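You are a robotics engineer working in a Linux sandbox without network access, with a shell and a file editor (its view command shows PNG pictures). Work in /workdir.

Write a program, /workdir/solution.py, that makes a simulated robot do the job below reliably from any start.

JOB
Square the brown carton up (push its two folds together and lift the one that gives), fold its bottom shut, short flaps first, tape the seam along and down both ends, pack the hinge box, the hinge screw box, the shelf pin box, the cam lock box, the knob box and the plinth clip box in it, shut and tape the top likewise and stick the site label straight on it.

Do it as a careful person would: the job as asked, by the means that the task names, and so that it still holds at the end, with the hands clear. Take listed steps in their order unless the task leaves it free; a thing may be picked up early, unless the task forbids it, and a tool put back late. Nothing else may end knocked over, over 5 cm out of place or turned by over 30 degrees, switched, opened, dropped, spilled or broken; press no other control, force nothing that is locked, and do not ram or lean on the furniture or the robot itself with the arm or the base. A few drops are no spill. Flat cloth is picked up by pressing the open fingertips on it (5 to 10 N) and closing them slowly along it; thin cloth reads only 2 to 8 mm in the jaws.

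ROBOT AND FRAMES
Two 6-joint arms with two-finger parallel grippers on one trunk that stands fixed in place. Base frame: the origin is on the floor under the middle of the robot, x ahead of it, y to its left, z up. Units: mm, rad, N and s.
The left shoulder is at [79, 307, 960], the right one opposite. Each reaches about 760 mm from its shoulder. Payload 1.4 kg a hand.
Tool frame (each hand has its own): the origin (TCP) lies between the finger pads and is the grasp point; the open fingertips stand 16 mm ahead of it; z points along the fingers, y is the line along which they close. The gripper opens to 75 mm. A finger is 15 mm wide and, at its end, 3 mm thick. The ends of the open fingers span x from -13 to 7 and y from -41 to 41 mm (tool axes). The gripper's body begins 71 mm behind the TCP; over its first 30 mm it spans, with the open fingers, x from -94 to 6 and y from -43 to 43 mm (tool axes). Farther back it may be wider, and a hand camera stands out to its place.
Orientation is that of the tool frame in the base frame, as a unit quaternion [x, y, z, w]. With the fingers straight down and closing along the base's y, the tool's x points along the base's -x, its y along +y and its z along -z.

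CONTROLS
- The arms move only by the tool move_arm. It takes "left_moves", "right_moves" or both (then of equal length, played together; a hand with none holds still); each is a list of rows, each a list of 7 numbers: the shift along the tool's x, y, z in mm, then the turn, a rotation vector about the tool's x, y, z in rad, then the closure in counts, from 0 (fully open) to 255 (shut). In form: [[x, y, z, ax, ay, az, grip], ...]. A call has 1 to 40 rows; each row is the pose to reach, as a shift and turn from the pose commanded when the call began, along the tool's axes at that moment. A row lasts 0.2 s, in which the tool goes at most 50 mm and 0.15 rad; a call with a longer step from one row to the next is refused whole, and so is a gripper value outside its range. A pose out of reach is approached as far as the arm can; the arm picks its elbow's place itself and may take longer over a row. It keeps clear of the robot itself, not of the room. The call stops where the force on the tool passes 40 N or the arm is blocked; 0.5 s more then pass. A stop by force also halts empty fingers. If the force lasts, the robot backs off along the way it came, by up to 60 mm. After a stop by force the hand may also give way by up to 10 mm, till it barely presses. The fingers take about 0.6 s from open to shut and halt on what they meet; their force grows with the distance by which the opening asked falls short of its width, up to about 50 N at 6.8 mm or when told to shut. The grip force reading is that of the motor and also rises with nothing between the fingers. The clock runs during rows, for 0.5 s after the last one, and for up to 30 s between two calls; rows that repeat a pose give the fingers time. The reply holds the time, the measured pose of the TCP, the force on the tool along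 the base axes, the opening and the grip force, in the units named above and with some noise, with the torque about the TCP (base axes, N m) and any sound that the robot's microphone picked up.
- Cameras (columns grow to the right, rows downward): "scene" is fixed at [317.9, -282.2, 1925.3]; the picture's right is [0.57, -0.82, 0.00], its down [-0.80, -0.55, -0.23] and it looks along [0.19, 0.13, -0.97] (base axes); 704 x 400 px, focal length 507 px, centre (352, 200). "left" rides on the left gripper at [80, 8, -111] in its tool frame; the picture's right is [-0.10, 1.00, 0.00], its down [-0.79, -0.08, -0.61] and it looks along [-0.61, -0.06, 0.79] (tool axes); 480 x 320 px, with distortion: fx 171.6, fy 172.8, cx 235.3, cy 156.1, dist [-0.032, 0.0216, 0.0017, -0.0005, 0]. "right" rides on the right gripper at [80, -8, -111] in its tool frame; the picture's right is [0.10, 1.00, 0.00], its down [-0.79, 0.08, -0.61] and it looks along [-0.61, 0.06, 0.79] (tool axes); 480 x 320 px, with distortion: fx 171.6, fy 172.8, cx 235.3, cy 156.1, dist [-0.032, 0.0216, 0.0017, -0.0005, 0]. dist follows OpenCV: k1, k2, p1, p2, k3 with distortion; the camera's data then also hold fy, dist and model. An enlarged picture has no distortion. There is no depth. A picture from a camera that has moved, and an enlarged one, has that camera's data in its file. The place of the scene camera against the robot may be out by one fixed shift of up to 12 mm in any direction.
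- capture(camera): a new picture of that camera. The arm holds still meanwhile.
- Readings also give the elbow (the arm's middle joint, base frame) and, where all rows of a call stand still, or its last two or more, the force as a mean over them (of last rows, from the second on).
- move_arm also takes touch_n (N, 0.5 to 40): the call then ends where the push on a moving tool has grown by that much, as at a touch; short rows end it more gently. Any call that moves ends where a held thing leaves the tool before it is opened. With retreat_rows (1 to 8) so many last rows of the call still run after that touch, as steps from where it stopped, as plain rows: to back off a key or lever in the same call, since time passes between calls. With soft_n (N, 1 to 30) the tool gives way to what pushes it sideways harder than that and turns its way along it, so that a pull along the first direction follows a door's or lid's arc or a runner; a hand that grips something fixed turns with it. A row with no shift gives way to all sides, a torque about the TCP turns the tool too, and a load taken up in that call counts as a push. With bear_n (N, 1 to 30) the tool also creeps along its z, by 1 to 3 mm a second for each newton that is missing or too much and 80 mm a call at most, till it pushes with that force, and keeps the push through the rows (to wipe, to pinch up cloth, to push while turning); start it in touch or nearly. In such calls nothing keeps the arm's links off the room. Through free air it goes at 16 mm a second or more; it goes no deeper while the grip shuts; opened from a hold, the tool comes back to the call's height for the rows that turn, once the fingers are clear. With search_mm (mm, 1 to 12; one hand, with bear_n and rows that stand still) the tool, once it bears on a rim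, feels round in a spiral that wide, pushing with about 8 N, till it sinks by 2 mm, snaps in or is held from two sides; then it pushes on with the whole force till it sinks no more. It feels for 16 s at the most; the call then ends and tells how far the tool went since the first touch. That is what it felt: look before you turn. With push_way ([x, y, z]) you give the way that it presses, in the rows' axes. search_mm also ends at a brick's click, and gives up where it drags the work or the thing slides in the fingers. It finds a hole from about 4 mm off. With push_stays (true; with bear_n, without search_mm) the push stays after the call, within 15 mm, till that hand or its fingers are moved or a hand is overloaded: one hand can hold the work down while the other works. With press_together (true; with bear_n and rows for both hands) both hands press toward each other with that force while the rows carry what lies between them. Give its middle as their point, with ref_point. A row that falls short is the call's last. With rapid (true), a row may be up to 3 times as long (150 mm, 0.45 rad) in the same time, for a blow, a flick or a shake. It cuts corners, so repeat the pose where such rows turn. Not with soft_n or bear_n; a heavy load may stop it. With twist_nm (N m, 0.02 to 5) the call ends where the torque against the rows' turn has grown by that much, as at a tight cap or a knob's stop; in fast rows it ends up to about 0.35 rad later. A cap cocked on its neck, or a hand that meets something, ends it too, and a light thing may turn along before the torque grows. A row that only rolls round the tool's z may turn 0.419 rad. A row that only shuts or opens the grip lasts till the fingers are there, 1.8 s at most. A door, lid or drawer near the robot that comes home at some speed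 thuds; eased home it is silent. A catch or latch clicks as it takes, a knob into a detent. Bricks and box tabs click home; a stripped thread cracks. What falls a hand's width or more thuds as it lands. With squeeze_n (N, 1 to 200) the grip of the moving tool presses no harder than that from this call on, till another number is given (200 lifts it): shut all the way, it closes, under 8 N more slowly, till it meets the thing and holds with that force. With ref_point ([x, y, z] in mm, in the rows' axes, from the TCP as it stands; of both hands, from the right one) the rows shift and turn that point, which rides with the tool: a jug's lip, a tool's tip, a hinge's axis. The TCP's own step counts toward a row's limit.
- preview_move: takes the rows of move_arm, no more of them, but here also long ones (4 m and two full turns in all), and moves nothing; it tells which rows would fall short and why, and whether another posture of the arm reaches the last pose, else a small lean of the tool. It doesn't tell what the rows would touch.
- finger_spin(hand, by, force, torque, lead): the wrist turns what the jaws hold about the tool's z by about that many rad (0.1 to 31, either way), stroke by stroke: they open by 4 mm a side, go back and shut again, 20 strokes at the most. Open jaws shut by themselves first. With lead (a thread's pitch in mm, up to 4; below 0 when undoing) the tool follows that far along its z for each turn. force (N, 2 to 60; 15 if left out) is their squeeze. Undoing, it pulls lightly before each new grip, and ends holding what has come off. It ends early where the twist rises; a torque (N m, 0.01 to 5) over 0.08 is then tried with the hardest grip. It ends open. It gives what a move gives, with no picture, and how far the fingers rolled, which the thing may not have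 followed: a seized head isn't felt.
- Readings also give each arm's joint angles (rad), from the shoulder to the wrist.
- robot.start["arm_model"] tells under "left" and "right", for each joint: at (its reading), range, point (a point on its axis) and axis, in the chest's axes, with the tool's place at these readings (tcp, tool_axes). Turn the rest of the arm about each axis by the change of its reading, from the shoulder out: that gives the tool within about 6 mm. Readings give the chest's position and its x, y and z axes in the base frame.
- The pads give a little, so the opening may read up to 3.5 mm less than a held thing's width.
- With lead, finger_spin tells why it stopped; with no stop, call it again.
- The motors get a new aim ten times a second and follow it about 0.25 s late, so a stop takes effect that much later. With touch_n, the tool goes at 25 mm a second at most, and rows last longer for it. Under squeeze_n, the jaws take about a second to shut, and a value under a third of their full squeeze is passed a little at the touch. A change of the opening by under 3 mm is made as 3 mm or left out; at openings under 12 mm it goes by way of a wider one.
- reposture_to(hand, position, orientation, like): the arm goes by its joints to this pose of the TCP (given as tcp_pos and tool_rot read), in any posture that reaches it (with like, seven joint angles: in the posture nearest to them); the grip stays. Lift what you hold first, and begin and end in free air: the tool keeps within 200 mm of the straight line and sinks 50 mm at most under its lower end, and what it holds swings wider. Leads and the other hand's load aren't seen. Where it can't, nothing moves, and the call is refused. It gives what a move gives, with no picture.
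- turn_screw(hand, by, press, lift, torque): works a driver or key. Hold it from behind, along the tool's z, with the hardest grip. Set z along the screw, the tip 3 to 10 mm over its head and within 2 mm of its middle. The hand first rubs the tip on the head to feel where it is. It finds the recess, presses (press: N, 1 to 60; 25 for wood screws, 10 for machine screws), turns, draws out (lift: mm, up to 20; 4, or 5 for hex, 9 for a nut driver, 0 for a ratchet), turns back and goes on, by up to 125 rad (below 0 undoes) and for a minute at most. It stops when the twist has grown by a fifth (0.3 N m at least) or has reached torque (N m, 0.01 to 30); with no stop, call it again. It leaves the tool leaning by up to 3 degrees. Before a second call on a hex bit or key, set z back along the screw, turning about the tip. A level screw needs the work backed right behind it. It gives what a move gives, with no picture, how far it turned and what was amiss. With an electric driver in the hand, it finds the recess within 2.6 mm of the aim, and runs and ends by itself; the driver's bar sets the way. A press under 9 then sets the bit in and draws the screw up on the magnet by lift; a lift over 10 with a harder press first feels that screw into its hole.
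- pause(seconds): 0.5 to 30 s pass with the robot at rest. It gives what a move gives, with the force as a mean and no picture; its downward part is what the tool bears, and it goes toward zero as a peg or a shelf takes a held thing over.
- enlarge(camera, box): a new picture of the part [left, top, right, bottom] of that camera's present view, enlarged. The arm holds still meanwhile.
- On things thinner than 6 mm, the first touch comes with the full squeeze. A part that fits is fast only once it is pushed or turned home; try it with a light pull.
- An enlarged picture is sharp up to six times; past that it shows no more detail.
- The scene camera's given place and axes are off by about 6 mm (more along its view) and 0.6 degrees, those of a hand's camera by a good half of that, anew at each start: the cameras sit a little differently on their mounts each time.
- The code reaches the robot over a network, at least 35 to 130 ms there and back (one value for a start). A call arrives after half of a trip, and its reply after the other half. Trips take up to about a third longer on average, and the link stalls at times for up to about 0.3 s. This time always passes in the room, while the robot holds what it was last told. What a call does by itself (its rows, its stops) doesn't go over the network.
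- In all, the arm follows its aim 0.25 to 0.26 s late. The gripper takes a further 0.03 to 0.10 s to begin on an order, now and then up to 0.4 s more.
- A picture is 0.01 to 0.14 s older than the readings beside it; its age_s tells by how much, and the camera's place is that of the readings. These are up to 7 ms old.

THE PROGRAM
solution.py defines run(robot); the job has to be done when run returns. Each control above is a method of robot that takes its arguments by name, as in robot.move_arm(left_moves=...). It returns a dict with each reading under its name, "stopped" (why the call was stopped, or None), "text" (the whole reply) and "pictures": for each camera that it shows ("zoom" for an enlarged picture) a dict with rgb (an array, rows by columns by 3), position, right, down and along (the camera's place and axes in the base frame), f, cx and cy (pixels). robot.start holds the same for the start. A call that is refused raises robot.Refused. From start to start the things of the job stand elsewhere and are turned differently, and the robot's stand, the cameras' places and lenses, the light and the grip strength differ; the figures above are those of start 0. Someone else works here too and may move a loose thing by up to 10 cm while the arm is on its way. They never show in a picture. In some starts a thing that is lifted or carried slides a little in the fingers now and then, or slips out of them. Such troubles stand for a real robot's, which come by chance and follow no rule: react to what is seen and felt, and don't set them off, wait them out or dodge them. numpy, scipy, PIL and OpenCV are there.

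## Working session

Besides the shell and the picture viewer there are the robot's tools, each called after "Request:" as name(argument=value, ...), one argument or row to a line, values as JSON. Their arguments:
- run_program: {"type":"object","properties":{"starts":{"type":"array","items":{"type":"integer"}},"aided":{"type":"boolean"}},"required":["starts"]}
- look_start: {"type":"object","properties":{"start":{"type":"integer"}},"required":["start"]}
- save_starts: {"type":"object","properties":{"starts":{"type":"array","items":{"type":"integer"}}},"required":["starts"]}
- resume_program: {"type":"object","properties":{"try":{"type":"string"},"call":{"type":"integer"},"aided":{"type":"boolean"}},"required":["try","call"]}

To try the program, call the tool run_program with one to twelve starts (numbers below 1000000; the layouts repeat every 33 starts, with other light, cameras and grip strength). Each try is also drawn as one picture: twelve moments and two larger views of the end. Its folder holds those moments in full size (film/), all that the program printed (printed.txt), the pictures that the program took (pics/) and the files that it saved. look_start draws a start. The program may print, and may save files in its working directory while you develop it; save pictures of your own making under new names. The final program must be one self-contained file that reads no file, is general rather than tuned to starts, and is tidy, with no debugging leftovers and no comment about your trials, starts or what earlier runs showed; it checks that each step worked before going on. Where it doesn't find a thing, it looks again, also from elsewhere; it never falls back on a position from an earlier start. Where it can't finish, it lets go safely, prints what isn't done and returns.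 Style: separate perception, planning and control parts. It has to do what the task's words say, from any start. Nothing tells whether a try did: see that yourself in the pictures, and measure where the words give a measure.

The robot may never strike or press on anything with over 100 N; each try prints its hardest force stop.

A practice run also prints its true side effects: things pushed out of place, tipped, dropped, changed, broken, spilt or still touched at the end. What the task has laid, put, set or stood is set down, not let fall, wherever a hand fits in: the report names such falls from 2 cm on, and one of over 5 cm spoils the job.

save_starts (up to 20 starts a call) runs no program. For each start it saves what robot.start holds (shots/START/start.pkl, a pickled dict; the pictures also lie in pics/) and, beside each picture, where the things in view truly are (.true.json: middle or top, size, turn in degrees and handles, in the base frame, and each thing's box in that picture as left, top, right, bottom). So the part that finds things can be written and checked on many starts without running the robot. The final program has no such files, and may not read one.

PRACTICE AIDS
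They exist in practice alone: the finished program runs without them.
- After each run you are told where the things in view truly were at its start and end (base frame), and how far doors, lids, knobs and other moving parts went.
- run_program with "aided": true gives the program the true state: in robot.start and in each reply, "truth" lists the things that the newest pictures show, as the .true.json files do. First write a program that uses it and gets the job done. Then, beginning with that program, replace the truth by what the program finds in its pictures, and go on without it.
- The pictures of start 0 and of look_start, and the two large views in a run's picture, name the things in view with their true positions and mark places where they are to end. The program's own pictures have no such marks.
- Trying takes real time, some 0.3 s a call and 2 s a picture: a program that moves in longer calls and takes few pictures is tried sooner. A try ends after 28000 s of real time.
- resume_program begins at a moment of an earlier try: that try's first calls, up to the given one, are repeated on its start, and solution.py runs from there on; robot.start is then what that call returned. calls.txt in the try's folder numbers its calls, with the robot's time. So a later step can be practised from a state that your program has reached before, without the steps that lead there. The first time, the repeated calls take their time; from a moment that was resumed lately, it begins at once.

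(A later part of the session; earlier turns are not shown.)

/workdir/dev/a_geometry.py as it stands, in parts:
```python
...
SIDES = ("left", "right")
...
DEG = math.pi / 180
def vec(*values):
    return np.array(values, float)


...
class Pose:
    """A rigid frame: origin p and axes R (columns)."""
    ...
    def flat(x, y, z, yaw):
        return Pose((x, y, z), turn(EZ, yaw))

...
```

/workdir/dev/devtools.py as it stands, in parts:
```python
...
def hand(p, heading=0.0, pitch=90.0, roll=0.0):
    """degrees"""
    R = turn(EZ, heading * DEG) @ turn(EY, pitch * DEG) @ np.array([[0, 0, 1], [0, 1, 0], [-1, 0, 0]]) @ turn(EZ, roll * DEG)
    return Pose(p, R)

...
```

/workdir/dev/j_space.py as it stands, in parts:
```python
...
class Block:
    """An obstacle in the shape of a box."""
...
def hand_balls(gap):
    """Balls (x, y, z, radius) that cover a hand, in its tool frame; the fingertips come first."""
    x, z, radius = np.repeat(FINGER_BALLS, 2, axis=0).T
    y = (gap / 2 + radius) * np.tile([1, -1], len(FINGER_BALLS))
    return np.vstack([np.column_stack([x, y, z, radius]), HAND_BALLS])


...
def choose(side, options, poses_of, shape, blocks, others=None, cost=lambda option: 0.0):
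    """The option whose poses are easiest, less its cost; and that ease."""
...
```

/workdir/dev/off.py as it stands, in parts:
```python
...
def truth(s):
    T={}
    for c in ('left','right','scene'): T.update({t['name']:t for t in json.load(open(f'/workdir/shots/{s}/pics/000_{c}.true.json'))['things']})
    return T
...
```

```bash
cd /workdir/dev; cat devtools.py build.py dry.py show.sh; cat exp/lib1.py exp/lib2.py exp/lib3.py
```

```text
# ---------------- development aids (not part of the final program) ----------------
import pickle, json, time, sys
np.set_printoptions(precision=1, suppress=True, linewidth=170)
_LOG = []
def log(*a):
    _LOG.append(' '.join(f'{x:.2f}' if isinstance(x, float) else str(x) for x in a))
    with open('log.txt', 'w') as f: f.write('\n'.join(_LOG) + '\n')

class Spy:
    def __init__(self, robot, n0=0):
        self._r = robot; self.n = n0; self.Refused = robot.Refused; self.start = robot.start
        self.truth = {t['name']: t for t in robot.start.get('truth', [])}; self.fresh = list(self.truth); self.clock = 0
    def __getattr__(self, name):
        f = getattr(self._r, name)
        def call(**k):
            self.n += 1
            r = f(**k)
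            self.clock = r.get('clock', self.clock)
            if r.get('truth'):
                self.truth.update({t['name']: t for t in r['truth']}); self.fresh = [t['name'] for t in r['truth']]
            extra = [l for l in r['text'].split('\n') if not l.startswith(('clock', 'left_', 'right_', 'chest', 'taken', 'left joints', 'right joints'))]
            if extra and name not in ('enlarge',): log('   !!', self.n, name, ' | '.join(extra))
            if r.get('stopped') and STRICT: raise RuntimeError(r['stopped'])
            return r
        return call

def st(rig, tag, sides=SIDES):
    log(f'[{rig.robot.n} t{rig.robot.clock:.0f}] {tag}', *[f'| {s[0]} {I(rig.at[s].p)} lag {I(rig.lag(s))} rot {I(rotvec(rig.at[s].R @ rig.aim[s].R.T) / DEG)} push {I(force_of(rig, s))} g{rig.gap[s]:.1f}' for s in sides])

def I(v): return ','.join(str(int(round(x))) for x in v)

def zoom(rig, centre, radius, camera='scene'):
    if camera == 'scene':
        if not hasattr(rig, 'devscene'): rig.devscene = rig.capture('scene')
        v = rig.devscene
    else:
        v = rig.capture(camera)
    c = np.array(centre, float)
    return rig.enlarge(camera, v.box_round([c + v.pose.R[:, 1] * radius, c - v.pose.R[:, 1] * radius]))

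def carton_truth(rig):
    T = rig.robot.truth; out = []
    for n in sorted(rig.robot.fresh):
        t = T[n]
        if n == 'brown carton': out.append(f"carton {t['centre']} yaw {t['yaw']} tilt {t['tilt']}")
        elif 'carton' in n and 'now' in t: out.append(''.join(w[0] for w in n.split()[2:]) + f" {t['now']:.3g}")
    log('    truth:', ', '.join(out))

def checkpoint(rig, name, **extra):
    rig.note(rig.robot.pause(seconds=0.5))
    enc = lambda v: ('POSE', v.p.tolist(), v.R.tolist()) if isinstance(v, Pose) else v
    with open(f'cp_{name}.pkl', 'wb') as f:
        pickle.dump(dict(n=rig.robot.n, aim={s: enc(rig.aim[s]) for s in SIDES}, grip=rig.grip, extra={k: enc(v) for k, v in extra.items()}), f)
    log('== checkpoint', name, 'call', rig.robot.n)

def begin(robot):
    cp = pickle.loads(RESUME) if RESUME else None
    rig = Rig(Spy(robot, cp['n'] if cp else 0))
    dec = lambda v: Pose(v[1], v[2]) if isinstance(v, tuple) and v and isinstance(v[0], str) and v[0] == 'POSE' else v
    if cp:
        rig.aim = {s: dec(cp['aim'][s]) for s in SIDES}; rig.grip = cp['grip']
        return rig, {k: dec(v) for k, v in cp['extra'].items()}
    for s in SIDES: rig.jump(s, Pose.aimed(rig.at[s].p, -EZ, -EX))
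    return rig, {}

def hand(p, heading=0.0, pitch=90.0, roll=0.0):
    """degrees"""
    R = turn(EZ, heading * DEG) @ turn(EY, pitch * DEG) @ np.array([[0, 0, 1], [0, 1, 0], [-1, 0, 0]]) @ turn(EZ, roll * DEG)
    return Pose(p, R)

def chk(side, poses, tag=''):
    poses = poses if isinstance(poses, list) else [poses]
    for i, P in enumerate(poses):
        if isinstance(P, tuple): P = P[0]
        if isinstance(P, Pose) and joint_room(side, P) < 0.0:
            q = arm_joints(side, P)
            log('   ?? out of reach', tag, side, i, P.p, None if q is None else q / DEG)
    return poses

TIP = vec(-2, 0, 16)
def tipat(p, R):
    R = R.R if isinstance(R, Pose) else R
    return Pose(np.asarray(p, float) - R @ TIP, R)

def wallgrip(W, sg, phi, alpha, cam):
    d = vec(math.cos(phi * DEG), 0, -math.sin(phi * DEG)); m = sg * EY
    return W @ Pose.aimed((0, 0, 0), -m * math.cos(alpha * DEG) + d * math.sin(alpha * DEG), cam * m).stepped((7 * cam, 0, -16))

DRY = False; STRICT = True
def world7():
    B = [Block(Pose((550, -100, 690)), (700, 1200, 100)), Block(Pose((0, 0, 850)), (330, 800, 100)),
         Block(Pose.flat(604, 118, 777, -21 * DEG), (120, 118, 76)), Block(Pose((760, -140, 800)), (260, 420, 120))]
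    B += [Block(Pose.flat(x, y, 758, a * DEG), (50, 76, 38)) for x, y, a in ((405, 319, -64), (342, 158, 165), (289, 64, 177), (524, 317, -144), (295, 280, 122), (437, 108, -72))]
    B += [Block(Pose((60, y, 930)), (110, 110, 120)) for y in (300, -300)]
    return B

def rate(side, poses, gap, blocks, skip=0):
    room = min(joint_room(side, P) for P in poses)
    if room < -0.3: return room / DEG, -99
    H = hand_balls(gap)[skip:]
    return room / DEG, min(clearance(arm_balls(side, arm_joints(side, P), H), blocks[k] if isinstance(blocks[0], list) else blocks) for k, P in enumerate(poses))

ATTITUDES = [hand((0, 0, 0), h, p, r).R for p in range(0, 91, 15) for h in (range(-150, 151, 15) if p < 90 else (0,)) for r in range(-180, 180, 30)]
def attitude(side, tips, blocks, want, gap=0, others=None, skip=8, tag=''):
    want = unit(want)
    R, e = choose(side, ATTITUDES, lambda R: [tipat(p, R) for p in tips], hand_balls(gap)[skip:], blocks, others, lambda R: 0.6 * math.acos(min(1, R[:, 2] @ want)))
    log('plan', tag, side, f'ease {e:.2f} z', I(R[:, 2] * 100), 'x', I(R[:, 0] * 100))
    return R

def tube(rig):
    """lying tube from the truth: base frame on the table and wall angle"""
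    rig.capture('scene'); T = rig.robot.truth
    if DRY: return Pose.flat(410, -169, 740, 0), 88 * DEG
    t = T['brown carton left wall']; a = t['axis']; C = Pose.flat(*t['pivot'][:2], 740, math.atan2(-a[1], -a[0]))
    ang = t['now'] * DEG
    log('    tube', 'brown carton left wall' in rig.robot.fresh, t['now'], t['pivot'], t['centre'], a)
    c = Pose(t['centre'][:2] + [740], C.R).stepped((0, 85 * math.cos(ang) - 122, 0))
    return c, ang

def force_of(rig, s, point=None):
    point = rig.at[s] @ TIP if point is None else point
    q = arm_joints(s, rig.at[s]); dq = arm_joints(s, rig.aim[s]) - q; pts, ax, _ = arm_chain(s, q)
    J = np.cross(ax, point - pts); w = vec(1, 1, 1, 4, 4, 4)
    return np.linalg.lstsq(J * w[:, None], dq * JOINT_STIFFNESS * w, rcond=None)[0]
import sys,glob
# usage: build.py exp.py [checkpoint.pkl]
parts=sorted(glob.glob('/workdir/dev/[a-z]_*.py'))+['/workdir/dev/devtools.py']+sorted(glob.glob('/workdir/dev/exp/lib*.py'))
src=''.join(open(p).read() for p in parts)
src+='\nRESUME = %r\n'%(open(sys.argv[2],'rb').read() if len(sys.argv)>2 else None)
src+=open(sys.argv[1]).read()
compile(src,'solution.py','exec')
open('/workdir/solution.py','w').write(src)
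# dry.py: run /workdir/solution.py against an ideal robot (no physics)
import pickle,sys,os,numpy as np
os.chdir('/tmp'); G={}; exec(compile(open('/workdir/solution.py').read(),'/workdir/solution.py','exec'),G)
Pose,Rotation,SIDES=G['Pose'],G['Rotation'],G['SIDES']
class Fake:
    class Refused(Exception): pass
    def __init__(s):
        s.start=pickle.load(open(f'/workdir/shots/{sys.argv[1] if len(sys.argv)>1 else 7}/start.pkl','rb')); s.pics=s.start['pictures']; s.clock=0
        s.P={h:Pose(s.start[h+'_tcp_pos'],Rotation.from_quat(s.start[h+'_tool_rot']).as_matrix()) for h in SIDES}; s.g={h:0 for h in SIDES}
        if G['RESUME']:
            cp=pickle.loads(G['RESUME']); s.P={h:Pose(*cp['aim'][h][1:]) for h in SIDES}; s.g=dict(cp['grip'])
        s.start.update(s.r())
    def r(s):
        d=dict(stopped=None,text='clock',clock=s.clock)
        for h in SIDES: d.update({h+'_tcp_pos':s.P[h].p,h+'_tool_rot':Rotation.from_matrix(s.P[h].R).as_quat(),h+'_contact_force':[0,0,0],h+'_moment':[0,0,0],h+'_finger_gap':75*(1-s.g[h]/255)})
        return d
    def move_arm(s,**k):
        for h in SIDES:
            if h+'_moves' in k:
                r=k[h+'_moves'][-1]; s.P[h]=s.P[h]@Pose(r[:3],G['spun'](r[3:6])); s.g[h]=r[6]; n=len(k[h+'_moves'])
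        s.clock+=n*.2+.6; return s.r()
    def reposture_to(s,hand,position,orientation): s.P[hand]=Pose(position,Rotation.from_quat(orientation).as_matrix()); return s.r()
    def pause(s,seconds): return s.r()
    def capture(s,camera): return dict(pictures=s.pics,text='clock')
    def enlarge(s,camera,box): return dict(pictures={'zoom':s.pics[camera]},text='clock')
G['DRY']=True
G['log']=lambda *a: print(*a) if str(a[0]).strip().startswith(('??','plan')) else None
f=Fake(); G['run'](f); print('dry ok',round(f.clock),'s')
#!/bin/bash
# show.sh [cols] [scale] [pattern]
cd /workdir; R=$(ls -d runs/* | tail -1); echo $R; cat $R/log.txt; tail -5 $R/printed.txt; python3 montage.py /tmp/m.png ${1:-4} ${2:-0.65} $R/pics/${3:-*_zoom}.png
import itertools
def stand_up(rig,B,C,G0,L,look,skew=0.0):
    """C: frame on the table under the lying walls' centre; G0: place of the standing carton"""
    D=174; s='right'
    P0=C.stepped((L-51,skew,0))
    def tool(P,g,b,sg,up=0): 
        return P@Pose((0,0,0),turn(EY,g*DEG))@Pose((-L-85,0,D),turn(EY,(b-g)*DEG))@hand((22,0,up),0,0,90*sg)
    def poses(o):
        b0,b1,sg=o; P1=G0.stepped((-87,0,0))
        P=[tool(P0,0,b0,sg,22).moved(C.R@vec(-40,0,-10)),tool(P0,0,b0,sg,22)]+[tool(P0,b0*t,b0,sg,u) for t,u in ((.33,24),(.66,18),(1,10))]+[tool(P0,b0,b0,sg)]
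        for t in (.1,.25,.5,.75,1):
            P.append(tool(P0.toward(P1,t).moved((0,0,16)),b0+(b1-b0)*t,b0+(b1-b0)*t,sg))
        P+=[tool(P1,g,b1,sg) for g in (b1,(b1+90)/2,90)]
        P.append(P[-1].moved((-10,0,55)))
        return P
    opts=list(itertools.product(range(25,46,5),range(65,91,5),(1,-1)))
    cost=lambda o:o[0]*.03+(90-o[1])*.012
    o,e=choose(s,opts,poses,hand_balls(45),B,None,cost); log('plan',s,o,e)
    P=poses(o); g=lambda mm:int(255-3.4*mm)
    BB=B+[Block(C.stepped((0,0,89)),(272,250,178))]
    rig.travel(s,P[0],BB,g(70))
    M=lambda p,**k: rig.move(**{s:p},**k)
    M(P[1],speed=100); look('in')
    M([(P[2],g(56)),(P[3],g(42)),(P[4],g(26))],speed=100); look('hook')
    M((P[5],SHUT),speed=20,settle=4,squeeze_n=25); look('pinch')
    M(P[6:11],speed=120,settle=3); look('hang')
    M(P[11],speed=80); look('down')
    M([g(24),P[12],P[13]],speed=60); look('90')
    M([g(40),P[14]],speed=80); look('free')
def g(mm): return int(np.clip(255-3.4*mm,0,255))
def flap_point(K,o,half,a,r=60,off=5,shift=0):
    a*=DEG; return K@(o*(half-r*math.sin(a)+off*math.cos(a))+EZ*(r*math.cos(a)+off*math.sin(a))+shift)
def short_flaps(rig,B,K,look):
    BB=B+[Block(K.stepped((0,0,-47)),(190,270,272))]; sg=-1
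    def R(a,lean,gap,r=56,off=2,dz=0):
        return tipat(flap_point(K,sg*EY,122,a,r,off,vec(-5,0,dz)),K.R@turn(EX,sg*lean*DEG)@hand((0,0,0),0,75).R).stepped((0,-sg*max(gap,4)/2,0)),g(gap)
    def S(y,z,gap,f=0,fy=0):
        p=tipat(K@(-15,sg*(122-y),z),K.R@hand((0,0,0),0,np.interp(z,(20,70),(85,75))).R); return pushing('right',p.stepped((0,sg*gap/2,0)),K.R@vec(0,fy,-f),p@TIP),g(gap)
    def L(y,z,pitch,fy=0,fz=0):
        p=tipat(K@(0,122-y,z),K.R@hand((0,0,0),-85,pitch).R); return pushing('left',p,K.R@vec(0,-fy,-fz),p@TIP)
    rig.travel('right',R(0,0,50,100,25)[0],BB,g(50)); rig.move(right=R(0,0,50,56,25),speed=100)
    rig.move(right=R(0,0,0),settle=4,squeeze_n=25)
    rig.move(right=[R(a,a,0,dz=-min(6,a/2)) for a in (10,20,30,40,52)],speed=60,spin=.4)
    rig.travel('left',L(-30,-15,25),BB,SHUT); rig.move(left=L(-6,-15,25),speed=60)
    rig.move(right=[R(54,52,gp,dz=-6) for gp in (12,25,40,50)]+[R(65,30,50,dz=-8),R(80,10,50,dz=-10),R(100,0,50,dz=-12)],speed=60); look('100')
    rig.move(right=[R(75,0,50),R(40,0,50,80),S(38,78,70),S(38,20,70,2),S(40,-26,70,7),S(44,-26,52,7)],speed=80); look('straddle')
    rig.move(left=[L(-15,0,25),L(-15,65,25)])
    rig.move(left=[L(-4,65,25),L(12,63,25,3.5,1),L(35,57,25,4,2),L(55,42,30,3,3)],right=[S(44,-26,52,7,f) for f in (0,3.5,4,3)],speed=60); look('left50')
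    rig.move(left=[L(66,20,42,1.5,4),L(62,0,58,0,4),L(52,-28,60,-2,4)],right=[S(44,-26,52,7,f) for f in (1.5,0,-2)],speed=60); look('left120')
    rig.move(left=[L(38,-42,62,-3,4),L(24,-50,64,-4,3),L(14,-52,66,-5,2)],right=[S(y,-28,gp,f,fy) for y,gp,f,fy in ((32,38,7,-3),(22,26,6,-4),(14,18,4,-5))],speed=30,settle=3); look('deep')
    rig.move(left=[L(35,-40,62),L(60,0,58),L(50,50,50),L(-30,80,45)],right=[S(25,-26,40),S(38,-20,70),S(38,20,70),S(38,98,70)],speed=100); look('back')
def top_truth(rig,end='bottom'):
    rig.capture('scene'); T=rig.robot.truth
    if DRY: return Pose.flat(396,-200,927,0)
    t=T[f'brown carton front {end} flap']; a=vec(*t['axis']); a*=np.sign(a[1]); w=T['brown carton left wall']['now']*DEG
    K=Pose.flat(*t['pivot'],math.atan2(-a[0],a[1])); sg=1 if end=='bottom' else -1
    K=K.stepped((87*sg,-87*sg*math.cos(w),0)); log('   K',K.p,K.yaw/DEG,f'brown carton front {end} flap' in rig.robot.fresh)
    return K
def crease_long(rig,B,K,o,look,tilt=12):
    BB=B+[Block(K.stepped((0,0,-51)),(190,250,272))]
    def P(a,f=0,out=0):
        p=K@Pose((87*o,0,0),turn(EY,-o*a*DEG))@hand((0,97+out,68),-90,tilt); return pushing('left',p,-EZ*f)
    log('plan',[joint_room('left',P(a,f,out))/DEG for a,f,out in ((0,0,60),(0,10,0),(78,10,0),(36,0,60))])
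    rig.travel('left',P(0,0,60),BB,g(40)); rig.move(left=P(0),speed=100)
    rig.move(left=SHUT,settle=4,squeeze_n=35); look('pinch')
    rig.move(left=[P(0,8)]+[P(a,10) for a in range(10,81,10)],speed=80,settle=2); look('80')
    rig.move(left=[P(a,f) for a,f in ((70,8),(60,5),(50,2),(40,0))],speed=80)
    rig.move(left=[g(30),g(30),P(38,0,60)],speed=100); look('out')
def pressing(K,z,f=0,x=0,y=70,h=-75,pitch=15,gap=45):
    p=(K@hand((0,0,0),h,pitch)).moved(K.R@vec(x,y,z+2)).stepped((-7,0,-16)); return pushing('left',p,-EZ*f,p@(7,0,-10 if pitch<8 else 16)),g(gap)
def press_long(rig,B,K,look):
    BB=B+[Block(K.stepped((0,0,-56)),(190,250,262))]
    H=lambda z,f=0: pressing(K,z,f,12,55,-65,3,75)
    rig.travel('left',H(95)[0],BB,OPEN)
    rig.move(left=[H(70),H(55,6),H(35,10),pressing(K,20,11,5,60,-72,6,60),pressing(K,0,13),pressing(K,0,19)],speed=80,settle=1); look('pressed')
def gun_at(K,held,y,z,th,fy=0,fz=0,x=0):
    h=math.cos(th*DEG)*EY+math.sin(th*DEG)*EZ
    G=(K@Pose.aimed((x,y,z),-EX,-h)).stepped((-137,56,0)); tool=G@held.inv(); roller=G@(137,-56,0); W=EZ*4.5
    return pushing('right',tool,W+K.R@vec(0,fy,fz),roller,np.cross(G@(10,0,0)-roller,W))
def gun_log(rig,K,held):
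    G=K.inv()@rig.at['right']@held; r=G@(137,-56,0)
    s='right'; q=arm_joints(s,rig.at[s]); dq=arm_joints(s,rig.aim[s])-q; pts,ax,_=arm_chain(s,q); w=vec(1,1,1,4,4,4)
    tau=dq*JOINT_STIFFNESS-np.cross(ax,K@G@(10,0,0)-pts)@(EZ*4.5)
    f=K.R.T@np.linalg.lstsq(np.cross(ax,K@r-pts)*w[:,None],tau*w,rcond=None)[0]
    t=rig.robot.truth.get('red tape gun')
    log('    roller',I(r),'th',round(math.atan2(-G.R[2,0],-G.R[1,0])/DEG),'push',f, 'true-read',I(K.inv()@t['centre']-G.p) if t and 'red tape gun' in rig.robot.fresh else '')
GUN=np.array([(31+26*math.cos(a),5.5+26*math.sin(a),0,33) for a in np.arange(6)*60*DEG]+[(137,-56,z,14) for z in (-16,0,16)]+[(100,-35,-12,20)]+[(u,-16,0,17) for u in range(-45,-170,-30)])
```

```bash
cd /workdir/dev; cat exp/e9.py exp/e8.py exp/g1.py exp/g4.py; cat off.py; ls ../runs/048_start7 ../runs/048_start7/*
```

```text
def run(robot):
    rig,X=begin(robot); C=X['C']
    def H(s,y,z,f=0,up=0):
        sg=1 if s=='right' else -1
        P=tipat(C@(-20,y,z+z0[s]),C.R@turn(EX,sg*lean[s]*DEG)@hand((0,0,0),0,90,0).R)
        return pushing(s,P,C.R@vec(0,f*sg,up),C@(-20,y,z))
    tip=lambda s: C.inv()@(rig.at[s]@TIP)-EZ*z0[s]
    def ang():
        rig.capture('scene'); T=rig.robot.truth
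        n=[n for n in rig.robot.fresh if n.endswith('wall')][0]
        return T[n]['now'] if 'back' not in n else round(180-T[n]['now'],1)
    for ll,gl,rl,hr in ((20,0,14,4),(20,0,14,6),(20,0,6,8),(45,0,14,8),(20,0,14,10),(20,0,14,11.5)):
        lean=dict(left=ll,right=rl); z0=dict(left=0,right=0)
        rig.move(left=(H('left',150,40),int(255-gl*3.4)),right=H('right',-305,40),speed=100)
        rig.move(left=[H('left',146,15),H('left',146,4),H('left',118,3),H('left',128,3),H('left',128,-2)],right=[H('right',-305,15),H('right',-305,15),H('right',-305,-3)],speed=40,settle=2)
        z0={s:tip(s)[2] for s in SIDES}; log(ll,rig.gap['left'],rl,hr,'z0',*z0.values())
        rig.move(left=H('left',128,0,0,-8),right=H('right',-303,hr),speed=40,settle=2); e=tip('right')[2]-hr
        rig.move(right=H('right',-255,hr-e),speed=30,settle=2); yl,yr,zr=tip('left')[1],tip('right')[1],tip('right')[2]; log('  met',tip('left'),tip('right'),e)
        rig.move(left=H('left',yl,0,7,-8),right=H('right',yr,zr,9,0),speed=60)
        out=[]
        for f in (9,12,15,19):
            h=22
            rig.move(left=H('left',yl,0,f-2,-8),right=H('right',yr,zr+h,f,0.5-f*h/410),speed=60,settle=5)
            a=ang(); out.append(f'{f}N:{a} ({I(tip("left")[1:])} {I(tip("right")[1:])})')
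            if a>4 or tip('right')[1]>yr+25: break
        log('  ',*out)
        rig.move(left=[H('left',yl,0,3,-6),H('left',yl,0,0,-4)],right=[H('right',yr,zr+3,3),H('right',yr-25,15)],speed=200,settle=3)
import itertools
def turn_over(rig,B,K0,K1,a,b,look,f=9):
    """K0,K1: flat frames at the walls' centre before/after; a: height before, b: height after"""
    def Kp(t,up=10):
        P=K0.toward(K1,t); P.p[2]=740+a*math.cos(t*math.pi/2)+b*math.sin(t*math.pi/2)+up
        return Pose(P.p,P.R@turn(EY,t*math.pi/2))
    path=[Kp(0,0)]+[Kp(t) for t in (.25,.5,.75)]+[Kp(1,0)]
    size=(272,230,178) if a<100 else (178,230,272)
    def pose(s,par,K,off=0):
        sg=1 if s=='left' else -1; W=K.stepped((0,(124+off)*sg,0))
        if s=='right': return wallgrip(W,sg,par[0],par[1],-1)
        return tipat(W.p,wallgrip(W,sg,par[0],par[1],1).R@turn(EZ,par[2]*DEG))
    par={}
    for s,opts in (('right',itertools.product(range(-10,50,5),(35,40,45))),('left',itertools.product(range(0,70,10),(30,45),range(-180,180,30)))):
        par[s],e=choose(s,list(opts),lambda o:[pose(s,o,k) for k in path],hand_balls(0 if s=='left' else 70)[8:],[B+[Block(k,size)] for k in path]); log('plan',s,e,par[s])
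    def G(s,K,off=0,f=0):
        sg=1 if s=='left' else -1
        return pushing(s,pose(s,par[s],K,off),-sg*f*K.R[:,1],K@(0,124*sg,0))
    def both(L,**k): return rig.move(**{s:[G(s,*x) for x in L] for s in SIDES},**k)
    BB=B+[Block(path[0],vec(*size)+(0,40,0))]
    rig.travel('left',G('left',path[0],40),BB,SHUT); rig.travel('right',G('right',path[0],40),BB,17)
    both([(path[0],14),(path[0],-4),(path[0],0,f)],speed=40,settle=2); look('sq')
    both([(Kp(t),0,f) for t in np.linspace(0,.5,6)],speed=100,spin=.5,settle=2); look('half')
    both([(Kp(t),0,f) for t in np.linspace(.5,1,6)],speed=100,spin=.5,settle=2); look('up')
    both([(Kp(1,-4),0,f)],speed=40,settle=2)
    both([(Kp(1,-4),0,0),(Kp(1,-4),40)],speed=80); look('free')
    BB=B+[Block(path[-1],vec(*size)+(0,40,0))]
    rig.travel('left',hand((330,200,1000),0,70),BB); rig.travel('right',hand((330,-560,1000),-45,70),BB); look('away')
def run(robot):
    rig,X=begin(robot); C=Pose.flat(410,-119,740,-1*DEG)
    B=world7()+[Block(Pose((440,-525,769)),(330,125,58))]
    def look(tag): st(rig,tag); zoom(rig,(410,-200,860),220); carton_truth(rig)
    def L(C,y,z,lean=45): return tipat(C@(0,y,z),C.R@turn(EX,-lean*DEG)@hand((0,0,0),0,80,0).R)
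    def arc(C,a,lean=20,r=155,gap=0):
        y,z=-120-r*math.cos(a*DEG)-5*math.sin(a*DEG),4+r*math.sin(a*DEG)-5*math.cos(a*DEG)
        return (tipat(C@(0,y,z),C.R@turn(EX,lean*DEG)@hand((0,0,0),0,85,0).R).stepped((0,gap/2,0)),int(255-gap*3.4))
    rig.move(left=[L(C,140,30),L(C,128,10)],right=[arc(C,50)[0].moved((0,0,90)),arc(C,50)],speed=100)
    rig.move(right=[arc(C,a) for a in range(50,91,10)],speed=80)
    C=C.stepped((0,-50,0))
    rig.move(left=L(C,128,10),right=arc(C,90),speed=60)
    rig.move(right=[arc(C,90,gap=g) for g in (25,50,75)]+[arc(C,100,12,150,75),arc(C,108,10,149,75)],speed=50); look('fork')
    rig.move(left=[L(C,190,60),L(C,300,170)])
    rig.move(right=[arc(C,a,10,np.interp(a,(108,143),(149,140)),75) for a in (115,125,135,143)],speed=80,settle=8); look('over')
    rig.move(right=[arc(C,a,10,r,75) for a,r in ((135,145),(120,152),(100,160),(85,165),(85,200))],speed=80); look('back')
    C,a=tube(rig)
    checkpoint(rig,'sq2',C=C)
    turn_over(rig,B,C.stepped((0,-85*math.cos(a),0)),Pose.flat(390,-219,0,-18*DEG),89,136,look)
    checkpoint(rig,'stand')
def run(robot):
    rig,X=begin(robot); K=X['K']
    B=world7()+[Block(K.stepped((0,0,-56)),(190,250,262))]
    def look(tag,p,r=200):
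        st(rig,tag,['right']); zoom(rig,p,r); log('   ',[n for n in rig.robot.fresh if 'carton' not in n])
    rig.travel('left',hand((380,150,1000),-30,45),B)
    G=Pose.flat(453,-515,769,1*DEG)
    H=G@hand((-50,-16,0),0,90)
    H=G@hand((-62,-16,0),0,75)
    rig.travel('right',H.moved((0,0,80)),B,g(55)); rig.move(right=H,speed=120,settle=1); rig.capture('right')
    rig.move(right=SHUT,settle=4,squeeze_n=200); look('shut',G.p)
    rig.move(right=H.moved((0,0,50)),speed=60,settle=4); look('lift',G.p); log(rig.force['right'],rig.moment['right']*1000); rig.capture('right')
    G2=Pose.flat(390,-520,769,60*DEG); H2=G2@G.inv()@H
    rig.move(right=[H2.moved((0,0,50)),H2.moved((0,0,2))],speed=80,settle=2); st(rig,'laid',['right'])
    rig.move(right=[g(55)]*3+[H2.moved((0,0,100))]); look('free',G2.p)
    H=G2@hand((-45,-16,0),180,100)
    rig.travel('right',H.moved((0,0,80)),B); rig.move(right=H,speed=120,settle=1); rig.capture('right')
    rig.move(right=SHUT,settle=4); look('shut',G2.p); rig.capture('right')
    held=H.inv()@G2
    rig.move(right=H.moved((0,0,70)),speed=60,settle=4); look('lift',G2.p); log(rig.force['right'],rig.moment['right']*1000); rig.capture('right')
    P=hand((450,-470,1080),0,10)
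    rig.move(right=[H.moved((0,0,170)),P],settle=4); look('hang',P.p-EZ*80); log(rig.force['right'],rig.moment['right']*1000); rig.capture('right')
    checkpoint(rig,'hang',held=held,K=K)
def run(robot):
    rig,X=begin(robot); K=X['K']; held=X['held']; rig.load['right']=placed(held,GUN)
    def look(tag,p=(410,-180,930),r=130):
        log(tag,'left',rig.force['left'],force_of(rig,'left')); zoom(rig,p,r); gun_log(rig,K,held); carton_truth(rig)
    A=lambda *a,**k: gun_at(K,held,*a,**k,x=-8)
    def F(z,f,x=64):
        c=vec(7,-37.5,16); p=(K@hand((x,75,z+2),-105,15,-60)).stepped(-c); return pushing('left',p,-EZ*f,p@c),OPEN
    for th in (45,55,65,75): log('plan',th,joint_room('left',F(0,0)[0])/DEG,[round(clearance(arm_balls('left',arm_joints('left',F(0,0)[0]),hand_balls(0)),[],arm_balls('right',arm_joints('right',A(y,z,th,0,-4.5)),rig.shape('right')))) for y,z in ((25,12),(80,12),(150,12),(140,-50))])
    rig.move(right=[A(-190,20,82),A(-140,-48,82)],speed=100)
    rig.move(right=[A(-121,-48,82),A(-121,-48,82,5.3)],speed=50,settle=1); look('touch')
    rig.move(right=[A(-121,-8,82,5.3,2)],speed=40,settle=1); look('up')
    rig.move(right=[A(-121,-4,82,0),A(-125,22,80),A(-97,22,76),A(-97,11,76),A(-97,11,76,0,-7)],speed=60,settle=1); look('corner')
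    rig.move(right=[A(-60,11,72,2,-7),A(15,11,70,2,-7)],speed=70,settle=1); look('mid')
    rig.move(left=[pressing(K,0,5),pressing(K,25,0),pressing(K,50,0,60,90,-85,15,75),F(60,0,75),F(10,0,75),F(0,0),F(0,18)],speed=120,settle=1); look('moved')
    checkpoint(rig,'moved',held=held,K=K)
    rig.move(right=[A(118,10,68,2,-6)],speed=60,settle=1); look('edge')
    rig.move(right=[A(118,10,68),A(125,20,68),A(160,15,68),A(160,-12,68),A(142,-12,68),A(142,-12,68,-5.3)],speed=60,settle=1); look('wall')
    for z in (-25,-38,-50):
        rig.move(right=[A(142,z,68,-5.3,-2)],speed=40,settle=1); look('down')
    rig.move(right=[A(142,-50,68),A(180,-40,68),A(190,90,75)],speed=80); rig.move(right=A(-260,110,90),left=[F(0,0),F(30,0),pressing(K,60,0,y=260)]); look('end'); zoom(rig,K@(0,120,-10),45); zoom(rig,K@(0,-120,-10),45)
    rig.move(left=K@hand((0,230,20),-90,0)); rig.capture('left')
# offline helpers
import glob,json,pickle,os
for _p in sorted(glob.glob('/workdir/dev/[a-z]_*.py')): exec(compile(open(_p).read(),_p,'exec'))
RESUME=None
exec(open('/workdir/dev/devtools.py').read())
def log(*a): print(*a)
def load(path):
    j=json.load(open(path[:-4]+'.json')); j['rgb']=cv2.imread(path)[...,::-1]
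    return View(j)
def rect(v,frame,ur,vr,res,grid=10):
    """picture of the frame's xy plane: x to the right, y down"""
    us=np.arange(ur[0],ur[1],res);vs=np.arange(vr[0],vr[1],res)
    U,V=np.meshgrid(us,vs); px=v.project(frame@np.stack([U,V,U*0],-1)).astype('f4')
    im=cv2.remap(v.rgb[...,::-1].copy(),px[...,0],px[...,1],cv2.INTER_CUBIC)
    if grid:
      for u in range(int(math.ceil(ur[0]/grid))*grid,int(ur[1]),grid):
        for w in range(int(math.ceil(vr[0]/grid))*grid,int(vr[1]),grid):
            c=(int(round((u-ur[0])/res)),int(round((w-vr[0])/res)))
            big=u%(5*grid)==0 and w%(5*grid)==0
            cv2.circle(im,c,2 if big else 1,(0,0,255) if big else (255,80,0),-1)
            if big: cv2.putText(im,f'{u},{w}',(c[0]+2,c[1]-3),0,0.35,(0,200,0),1)
    return im
def stack(ims,cols):
    h=max(i.shape[0] for i in ims); w=max(i.shape[1] for i in ims)
    M=np.zeros((-(-len(ims)//cols)*h,cols*w,3),np.uint8)
    for k,i in enumerate(ims): M[k//cols*h:k//cols*h+i.shape[0],k%cols*w:k%cols*w+i.shape[1]]=i
    return M
def truth(s):
    T={}
    for c in ('left','right','scene'): T.update({t['name']:t for t in json.load(open(f'/workdir/shots/{s}/pics/000_{c}.true.json'))['things']})
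    return T
def flat_truth(s):
    T=truth(s)
    if 'brown carton' in T: t=T['brown carton']; return Pose.flat(*t['centre'][:2],740,(t['yaw']+90)*DEG)
    for n,off in (('back wall',170),('left wall',-35)):
        if 'brown carton '+n in T:
            t=T['brown carton '+n]; a=t['axis']; return Pose.flat(*t['centre'][:2],740,math.atan2(-a[1],-a[0])).stepped((0,off,0))
    t=T['brown carton inside']; return Pose.flat(*t['top'][:2],740,(t['yaw']+90)*DEG).stepped((45,0,0))
../runs/048_start7/calls.txt
../runs/048_start7/cp_moved.pkl
../runs/048_start7/film.png
../runs/048_start7/log.txt
../runs/048_start7/printed.txt
../runs/048_start7/solution.py

../runs/048_start7:
calls.txt
cp_moved.pkl
film
film.png
log.txt
pics
printed.txt
solution.py

../runs/048_start7/film:
00_189s.png
01_189s.png
02_195s.png
03_195s.png
04_195s.png
05_211s.png
06_211s.png
07_223s.png
08_223s.png
09_223s.png
10_233s.png
11_233s.png

../runs/048_start7/pics:
176_scene.json
176_scene.png
177_zoom.json
177_zoom.png
179_zoom.json
179_zoom.png
181_zoom.json
181_zoom.png
183_zoom.json
183_zoom.png
186_zoom.json
186_zoom.png
189_zoom.json
189_zoom.png
191_zoom.json
191_zoom.png
193_zoom.json
193_zoom.png
195_zoom.json
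195_zoom.png
198_zoom.json
198_zoom.png
201_zoom.json
201_zoom.png
202_zoom.json
202_zoom.png
203_zoom.json
203_zoom.png
205_left.json
205_left.png
```

View /workdir/start0/pics/000_scene.png

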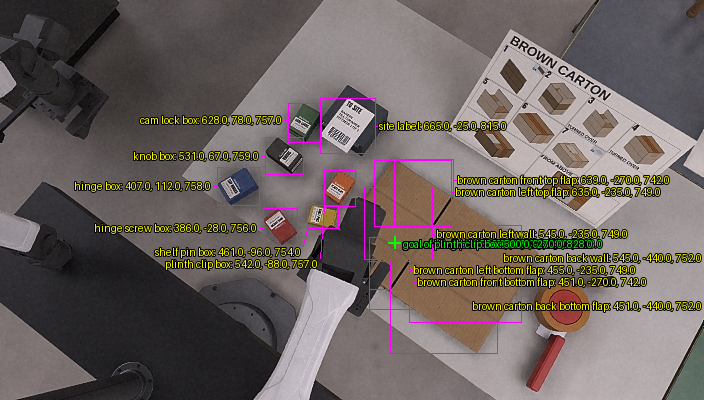

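View /workdir/runs/048_start7/film.png

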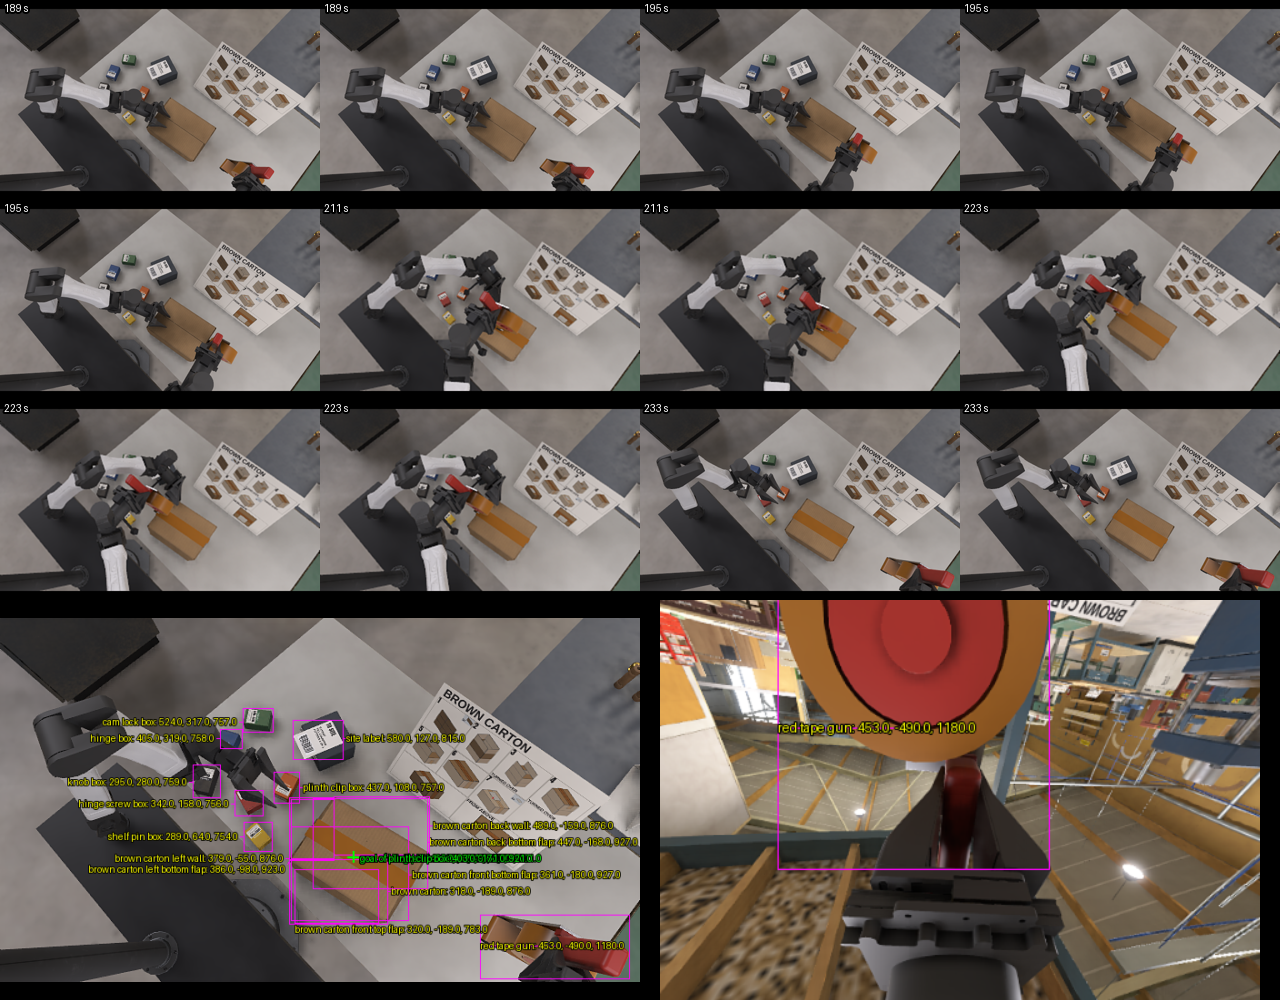

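```bash
cd /workdir/dev; cat s6.py s7.py; cat exp/f1.py exp/f5.py; python3 -c "
exec(open('off.py').read())
import pprint
pprint.pprint(truth(0))
" | head -230
```

```text
exec(open('off.py').read())
import itertools
GUN=np.array([(31+26*math.cos(a),5.5+26*math.sin(a),0,33) for a in np.arange(6)*60*DEG]+[(137,-56,z,14) for z in (-16,0,16)]+[(100,-35,-12,20)]+[(u,-16,0,17) for u in range(-45,-170,-30)])
def tool(K,held,y,z,th):
    h=math.cos(th*DEG)*EY+math.sin(th*DEG)*EZ
    return (K@Pose.aimed((0,y,z),-EX,-h)).stepped((-137,56,0))@held.inv()
B=[Block(Pose((550,-100,690)),(700,1200,100)),Block(Pose((0,0,850)),(330,800,100))]+[Block(Pose((60,y,930)),(110,110,120)) for y in (300,-300)]+[Block(Pose((-35,0,1200)),(70,70,800))]
for gp in (110,):
  held=hand((-45,-16,0),180,gp).inv(); shape=np.vstack([hand_balls(22),placed(held,GUN)])
  for c in ((400,-200),(400,-260),(480,-230),(480,-290)):
    for top in (927,842):
      out=[]
      for yaw in (10,17,24,31,38):
        K=Pose.flat(*c,top,yaw*DEG)
        P=[tool(K,held,*a) for a in ((-165,-50,82),(-136,20,82),(0,14,70),(60,14,55),(136,14,42),(140,-55,40),(136,-55,58))]
        room=min(joint_room('right',p) for p in P)/DEG
        if room<-20: out.append(f'{yaw}: X'); continue
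        RB=[arm_balls('right',arm_joints('right',p),shape) for p in P]; own=min(clearance(b,B) for b in RB)
        o,e=choose('left',list(itertools.product((-105,-95,-115,-125),(15,5,30),(-60,-45))),lambda o:[(K@hand((64,75,2),*o)).stepped((-7,37.5,-16))],hand_balls(75),B,np.vstack(RB[2:]),lambda o:0)
        out.append(f'{yaw}: r{room:.0f} c{own:.0f} L{e:.1f}{o}'.replace(', ',','))
      print(gp,c,top,' | '.join(out))
exec(open('off.py').read())
B=[Block(Pose((550,-100,690)),(700,1400,100)),Block(Pose((0,0,850)),(330,800,100))]+[Block(Pose((60,y,930)),(110,110,120)) for y in (300,-300)]
H=hand_balls(0)
def span(side,K,da,pitch):
    sg=1 if side=='left' else -1; ok=[]
    for r in range(-180,180,15):
        P=[tipat(K@(0,124*sg,z),K.R@hand((0,0,0),-sg*(90-da),pitch,r).R) for z in (829,890)]
        ok.append(ease(side,P,H,B,None,.4)>.4)
    s=''.join('1' if o else '0' for o in ok)*2; best=max(s.split('0'),key=len); return (len(best)-1)*15,-180+15*s.index(best)
for c in ((400,-200),(400,-270),(480,-230),(480,-290)):
    for yaw in (25,10,-5,-20):
        K=Pose.flat(*c,0,yaw*DEG)
        print(c,yaw,'R',*[f'{da}/{p}:{span("right",K,da,p)[0]}' for da,p in ((0,20),(7,18),(14,14),(18,7),(10,25),(20,20),(25,25))],' L',*[f'{da}/{p}:{span("left",K,da,p)[0]}' for da,p in ((0,15),(10,15))])
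def run(robot):
    rig,X=begin(robot); C=X['C']
    B=world7()+[Block(Pose((440,-525,769)),(330,125,58))]
    def look(tag): st(rig,tag); zoom(rig,(410,-200,860),220); carton_truth(rig)
    stand_up(rig,B,C,Pose.flat(400,-210,740,0),187,look,-15)
    rig.travel('right',hand((330,-480,1050),-30,70),B+[Block(Pose((400,-210,876)),(190,260,272))]); look('away')
    checkpoint(rig,'stand')
def run(robot):
    rig,X=begin(robot); K=X['K']
    B=world7()+[Block(Pose((440,-525,769)),(330,125,58))]
    def look(tag,z=True):
        st(rig,tag,['left']); zoom(rig,(400,-170,900),190); carton_truth(rig)
    rig.move(right=hand((330,-480,1000),-30,80))
    crease_long(rig,B,K,1,look); K=top_truth(rig)
    crease_long(rig,B,K,-1,look); K=top_truth(rig)
    checkpoint(rig,'long',K=K)
    press_long(rig,B,K,look)
    checkpoint(rig,'pressed',K=top_truth(rig))
{'brown carton back bottom flap': {'axis': [0.0, -1.0, 0.0],
                                   'box': [390, 261, 497, 353],
                                   'centre': [451.0, -440.0, 752.0],
                                   'handles': [[416.0, -479.0, 752.0]],
                                   'moves': 'turns',
                                   'name': 'brown carton back bottom flap',
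                                   'now': 0.0,
                                   'pivot': [494.0, -440.0, 752.0],
                                   'shut_open': [90.0, 0.0]},
 'brown carton back wall': {'axis': [-1.0, 0.0, 0.0],
                            'box': [409, 225, 521, 322],
                            'centre': [545.0, -440.0, 752.0],
                            'moves': 'turns',
                            'name': 'brown carton back wall',
                            'now': 178.0,
                            'pivot': [545.0, -560.0, 750.0],
                            'shut_open': [90.0, 0.0]},
 'brown carton front bottom flap': {'axis': [0.0, 1.0, 0.0],
                                    'box': [369, 261, 413, 309],
                                    'centre': [451.0, -270.0, 742.0],
                                    'handles': [[416.0, -231.0, 742.0]],
                                    'moves': 'turns',
                                    'name': 'brown carton front bottom flap',
                                    'now': 0.0,
                                    'pivot': [494.0, -270.0, 742.0],
                                    'shut_open': [90.0, 0.0]},
 'brown carton front top flap': {'axis': [0.0, -1.0, 0.0],
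                                 'box': [394, 159, 453, 225],
                                 'centre': [639.0, -270.0, 742.0],
                                 'handles': [[674.0, -270.0, 742.0]],
                                 'moves': 'turns',
                                 'name': 'brown carton front top flap',
                                 'now': 0.0,
                                 'pivot': [596.0, -270.0, 742.0],
                                 'shut_open': [90.0, 0.0]},
 'brown carton inside': {'name': 'brown carton inside',
                         'size': [228.0, 158.0],
                         'top': [500.0, -270.0, 828.0],
                         'yaw': -90.0},
 'brown carton left bottom flap': {'axis': [0.0, -1.0, 0.03],
                                   'box': [369, 237, 409, 289],
                                   'centre': [455.0, -235.0, 749.0],
                                   'handles': [[420.0, -262.0, 750.0]],
                                   'moves': 'turns',
                                   'name': 'brown carton left bottom flap',
                                   'now': 0.0,
                                   'pivot': [498.0, -235.0, 749.0],
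                                   'shut_open': [90.0, 0.0]},
 'brown carton left top flap': {'axis': [0.0, 1.0, -0.03],
                                'box': [374, 160, 451, 226],
                                'centre': [635.0, -235.0, 749.0],
                                'handles': [[670.0, -235.0, 749.0]],
                                'moves': 'turns',
                                'name': 'brown carton left top flap',
                                'now': 0.0,
                                'pivot': [592.0, -235.0, 749.0],
                                'shut_open': [90.0, 0.0]},
 'brown carton left wall': {'axis': [-1.0, 0.0, 0.0],
                            'box': [364, 187, 432, 259],
                            'centre': [545.0, -235.0, 749.0],
                            'moves': 'turns',
                            'name': 'brown carton left wall',
                            'now': 2.0,
                            'pivot': [545.0, -320.0, 750.0],
                            'shut_open': [90.0, 0.0]},
 'cam lock box': {'box': [288, 103, 321, 142],
                  'centre': [628.0, 78.0, 757.0],
                  'foot_top_z': [740.0, 774.0],
                  'name': 'cam lock box',
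                  'size': [50.0, 74.0, 34.0],
                  'tilt': 0,
                  'yaw': -86.0},
 'hinge box': {'box': [217, 167, 259, 205],
               'centre': [407.0, 112.0, 758.0],
               'foot_top_z': [740.0, 776.0],
               'name': 'hinge box',
               'size': [52.0, 78.0, 36.0],
               'tilt': 0,
               'yaw': -112.0},
 'hinge screw box': {'box': [263, 208, 297, 245],
                     'centre': [386.0, -28.0, 756.0],
                     'foot_top_z': [740.0, 772.0],
                     'name': 'hinge screw box',
                     'size': [46.0, 70.0, 32.0],
                     'tilt': 0,
                     'yaw': 164.0},
 'knob box': {'box': [265, 137, 303, 174],
              'centre': [531.0, 67.0, 759.0],
              'foot_top_z': [740.0, 778.0],
              'name': 'knob box',
              'size': [46.0, 76.0, 38.0],
              'tilt': 0,
              'yaw': -2.0},
 'plinth clip box': {'box': [324, 170, 355, 206],
                     'centre': [542.0, -88.0, 757.0],
                     'foot_top_z': [740.0, 774.0],
                     'name': 'plinth clip box',
                     'size': [44.0, 68.0, 34.0],
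                     'tilt': 0,
                     'yaw': -89.0},
 'shelf pin box': {'box': [307, 205, 338, 228],
                   'centre': [461.0, -96.0, 754.0],
                   'foot_top_z': [740.0, 768.0],
                   'name': 'shelf pin box',
                   'size': [42.0, 62.0, 28.0],
                   'tilt': 0,
                   'yaw': -159.0},
 'site label': {'box': [320, 98, 375, 153],
                'centre': [665.0, -25.0, 815.0],
                'foot_top_z': [814.0, 816.0],
                'name': 'site label',
                'size': [76.0, 114.0, 0.0],
                'tilt': 0,
                'yaw': -90.0}}
```

```bash
cd /workdir; cat runs/*/log.txt | grep '!!' | sed -E 's/^ *!! [0-9]+ //' | sed -E 's/-?[0-9]+(\.[0-9]+)?/N/g' | sort | uniq -c | sort -rn | cut -c1-330 | head -30; tail -4 runs/048_start7/calls.txt | cut -c1-200; cat runs/048_start7/printed.txt | tail -5
cat > dev/s8.py <<'E'
exec(open('off.py').read())
import itertools
B=[Block(Pose((550,-100,690)),(700,1400,100)),Block(Pose((0,0,850)),(330,800,100))]+[Block(Pose((60,y,930)),(110,110,120)) for y in (300,-300)]
H=hand_balls(75)
def hold(side,K,x,z,o):
    sg=1 if side=='left' else -1; da,p,r=o
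    R=K.R@hand((0,0,0),-sg*(90-da),p,r).R
    f=-np.sign(R[2,1]); c=vec(0,37.5*f,16)
    return Pose(K@(x,124*sg,z)-R@c,R)
for c in ((400,-200),(400,-270),(480,-230),(480,-290)):
    for yaw in (25,10,-5,-20):
        K=Pose.flat(*c,740,yaw*DEG); out=[]
        for side in SIDES:
            o,e=choose(side,list(itertools.product((0,10,20,30),(30,40,50),(90,-90))),lambda o:[hold(side,K,x,z,o) for x,z in ((-65,155),(-50,235),(75,150))],H,B,None,lambda o:o[0]*.01)
            out.append(f'{side} {o} {e:.1f}')
        print(c,yaw,*out)
E
cd dev; python3 s8.py
```

```text
     13 move_arm heard: rip
     11 move_arm stops so far: N
      5 move_arm right hand out of reach, approached as far as the arm can: row N (row N: joint N at its end (N is at the shoulder); short by N mm and N rad)
      4 move_arm heard: rip, rip
      3 move_arm heard: snap
      1 pause stops so far: N
      1 move_arm the left forearm leant on something, up to N N | heard: snap
      1 move_arm the left forearm leant on something, up to N N
      1 move_arm stops so far: N | stopped in row N (right hand): the arm was blocked (hand on something outside); the commanded pose is now the measured one
      1 move_arm stops so far: N | stopped in row N (left hand): the arm was blocked (hand on something outside); the commanded pose is now the measured one
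      1 move_arm stopped in row N (right hand): the held thing left the tool; the commanded pose is now the measured one
      1 move_arm right hand out of reach, approached as far as the arm can: row N (row N: the arm is stretched; short by N mm and N rad)
      1 move_arm left hand out of reach, approached as far as the arm can: row N (row N: the arm would meet the other arm; short by N mm and N rad)
      1 move_arm heard: snap, rip
      1 move_arm heard: snap | stops so far: N
      1 move_arm heard: rip | stops so far: N
158 231.9 s enlarge
159 232.1 s enlarge
160 233.3 s move_arm
161 233.4 s capture
(400, -200) 25 left (0, 30, -90) 1.0 right (30, 50, 90) -0.5
(400, -200) 10 left (20, 30, 90) 1.0 right (30, 50, 90) 0.7
(400, -200) -5 left (30, 30, 90) 0.9 right (30, 40, 90) 1.0
(400, -200) -20 left (20, 30, -90) 0.2 right (0, 50, 90) 0.9
(400, -270) 25 left (0, 40, 90) 0.9 right (10, 50, 90) -1.1
(400, -270) 10 left (10, 30, 90) 0.8 right (30, 50, 90) -0.1
(400, -270) -5 left (20, 30, 90) 0.5 right (30, 50, 90) 0.7
(400, -270) -20 left (30, 30, -90) 0.1 right (20, 50, 90) 0.9
(480, -230) 25 left (0, 30, 90) 0.8 right (10, 50, -90) -1.2
(480, -230) 10 left (10, 30, 90) 0.6 right (20, 50, 90) -1.1
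(480, -230) -5 left (20, 30, 90) 0.3 right (20, 40, 90) 0.6
(480, -230) -20 left (30, 30, 90) 0.0 right (30, 30, 90) 0.9
(480, -290) 25 left (0, 30, 90) 0.5 right (20, 50, -90) -1.4
(480, -290) 10 left (0, 30, 90) 0.2 right (20, 40, 90) -1.1
(480, -290) -5 left (10, 30, 90) -0.1 right (30, 40, 90) 0.3
(480, -290) -20 left (10, 30, 90) -1.0 right (30, 30, 90) 0.6
```

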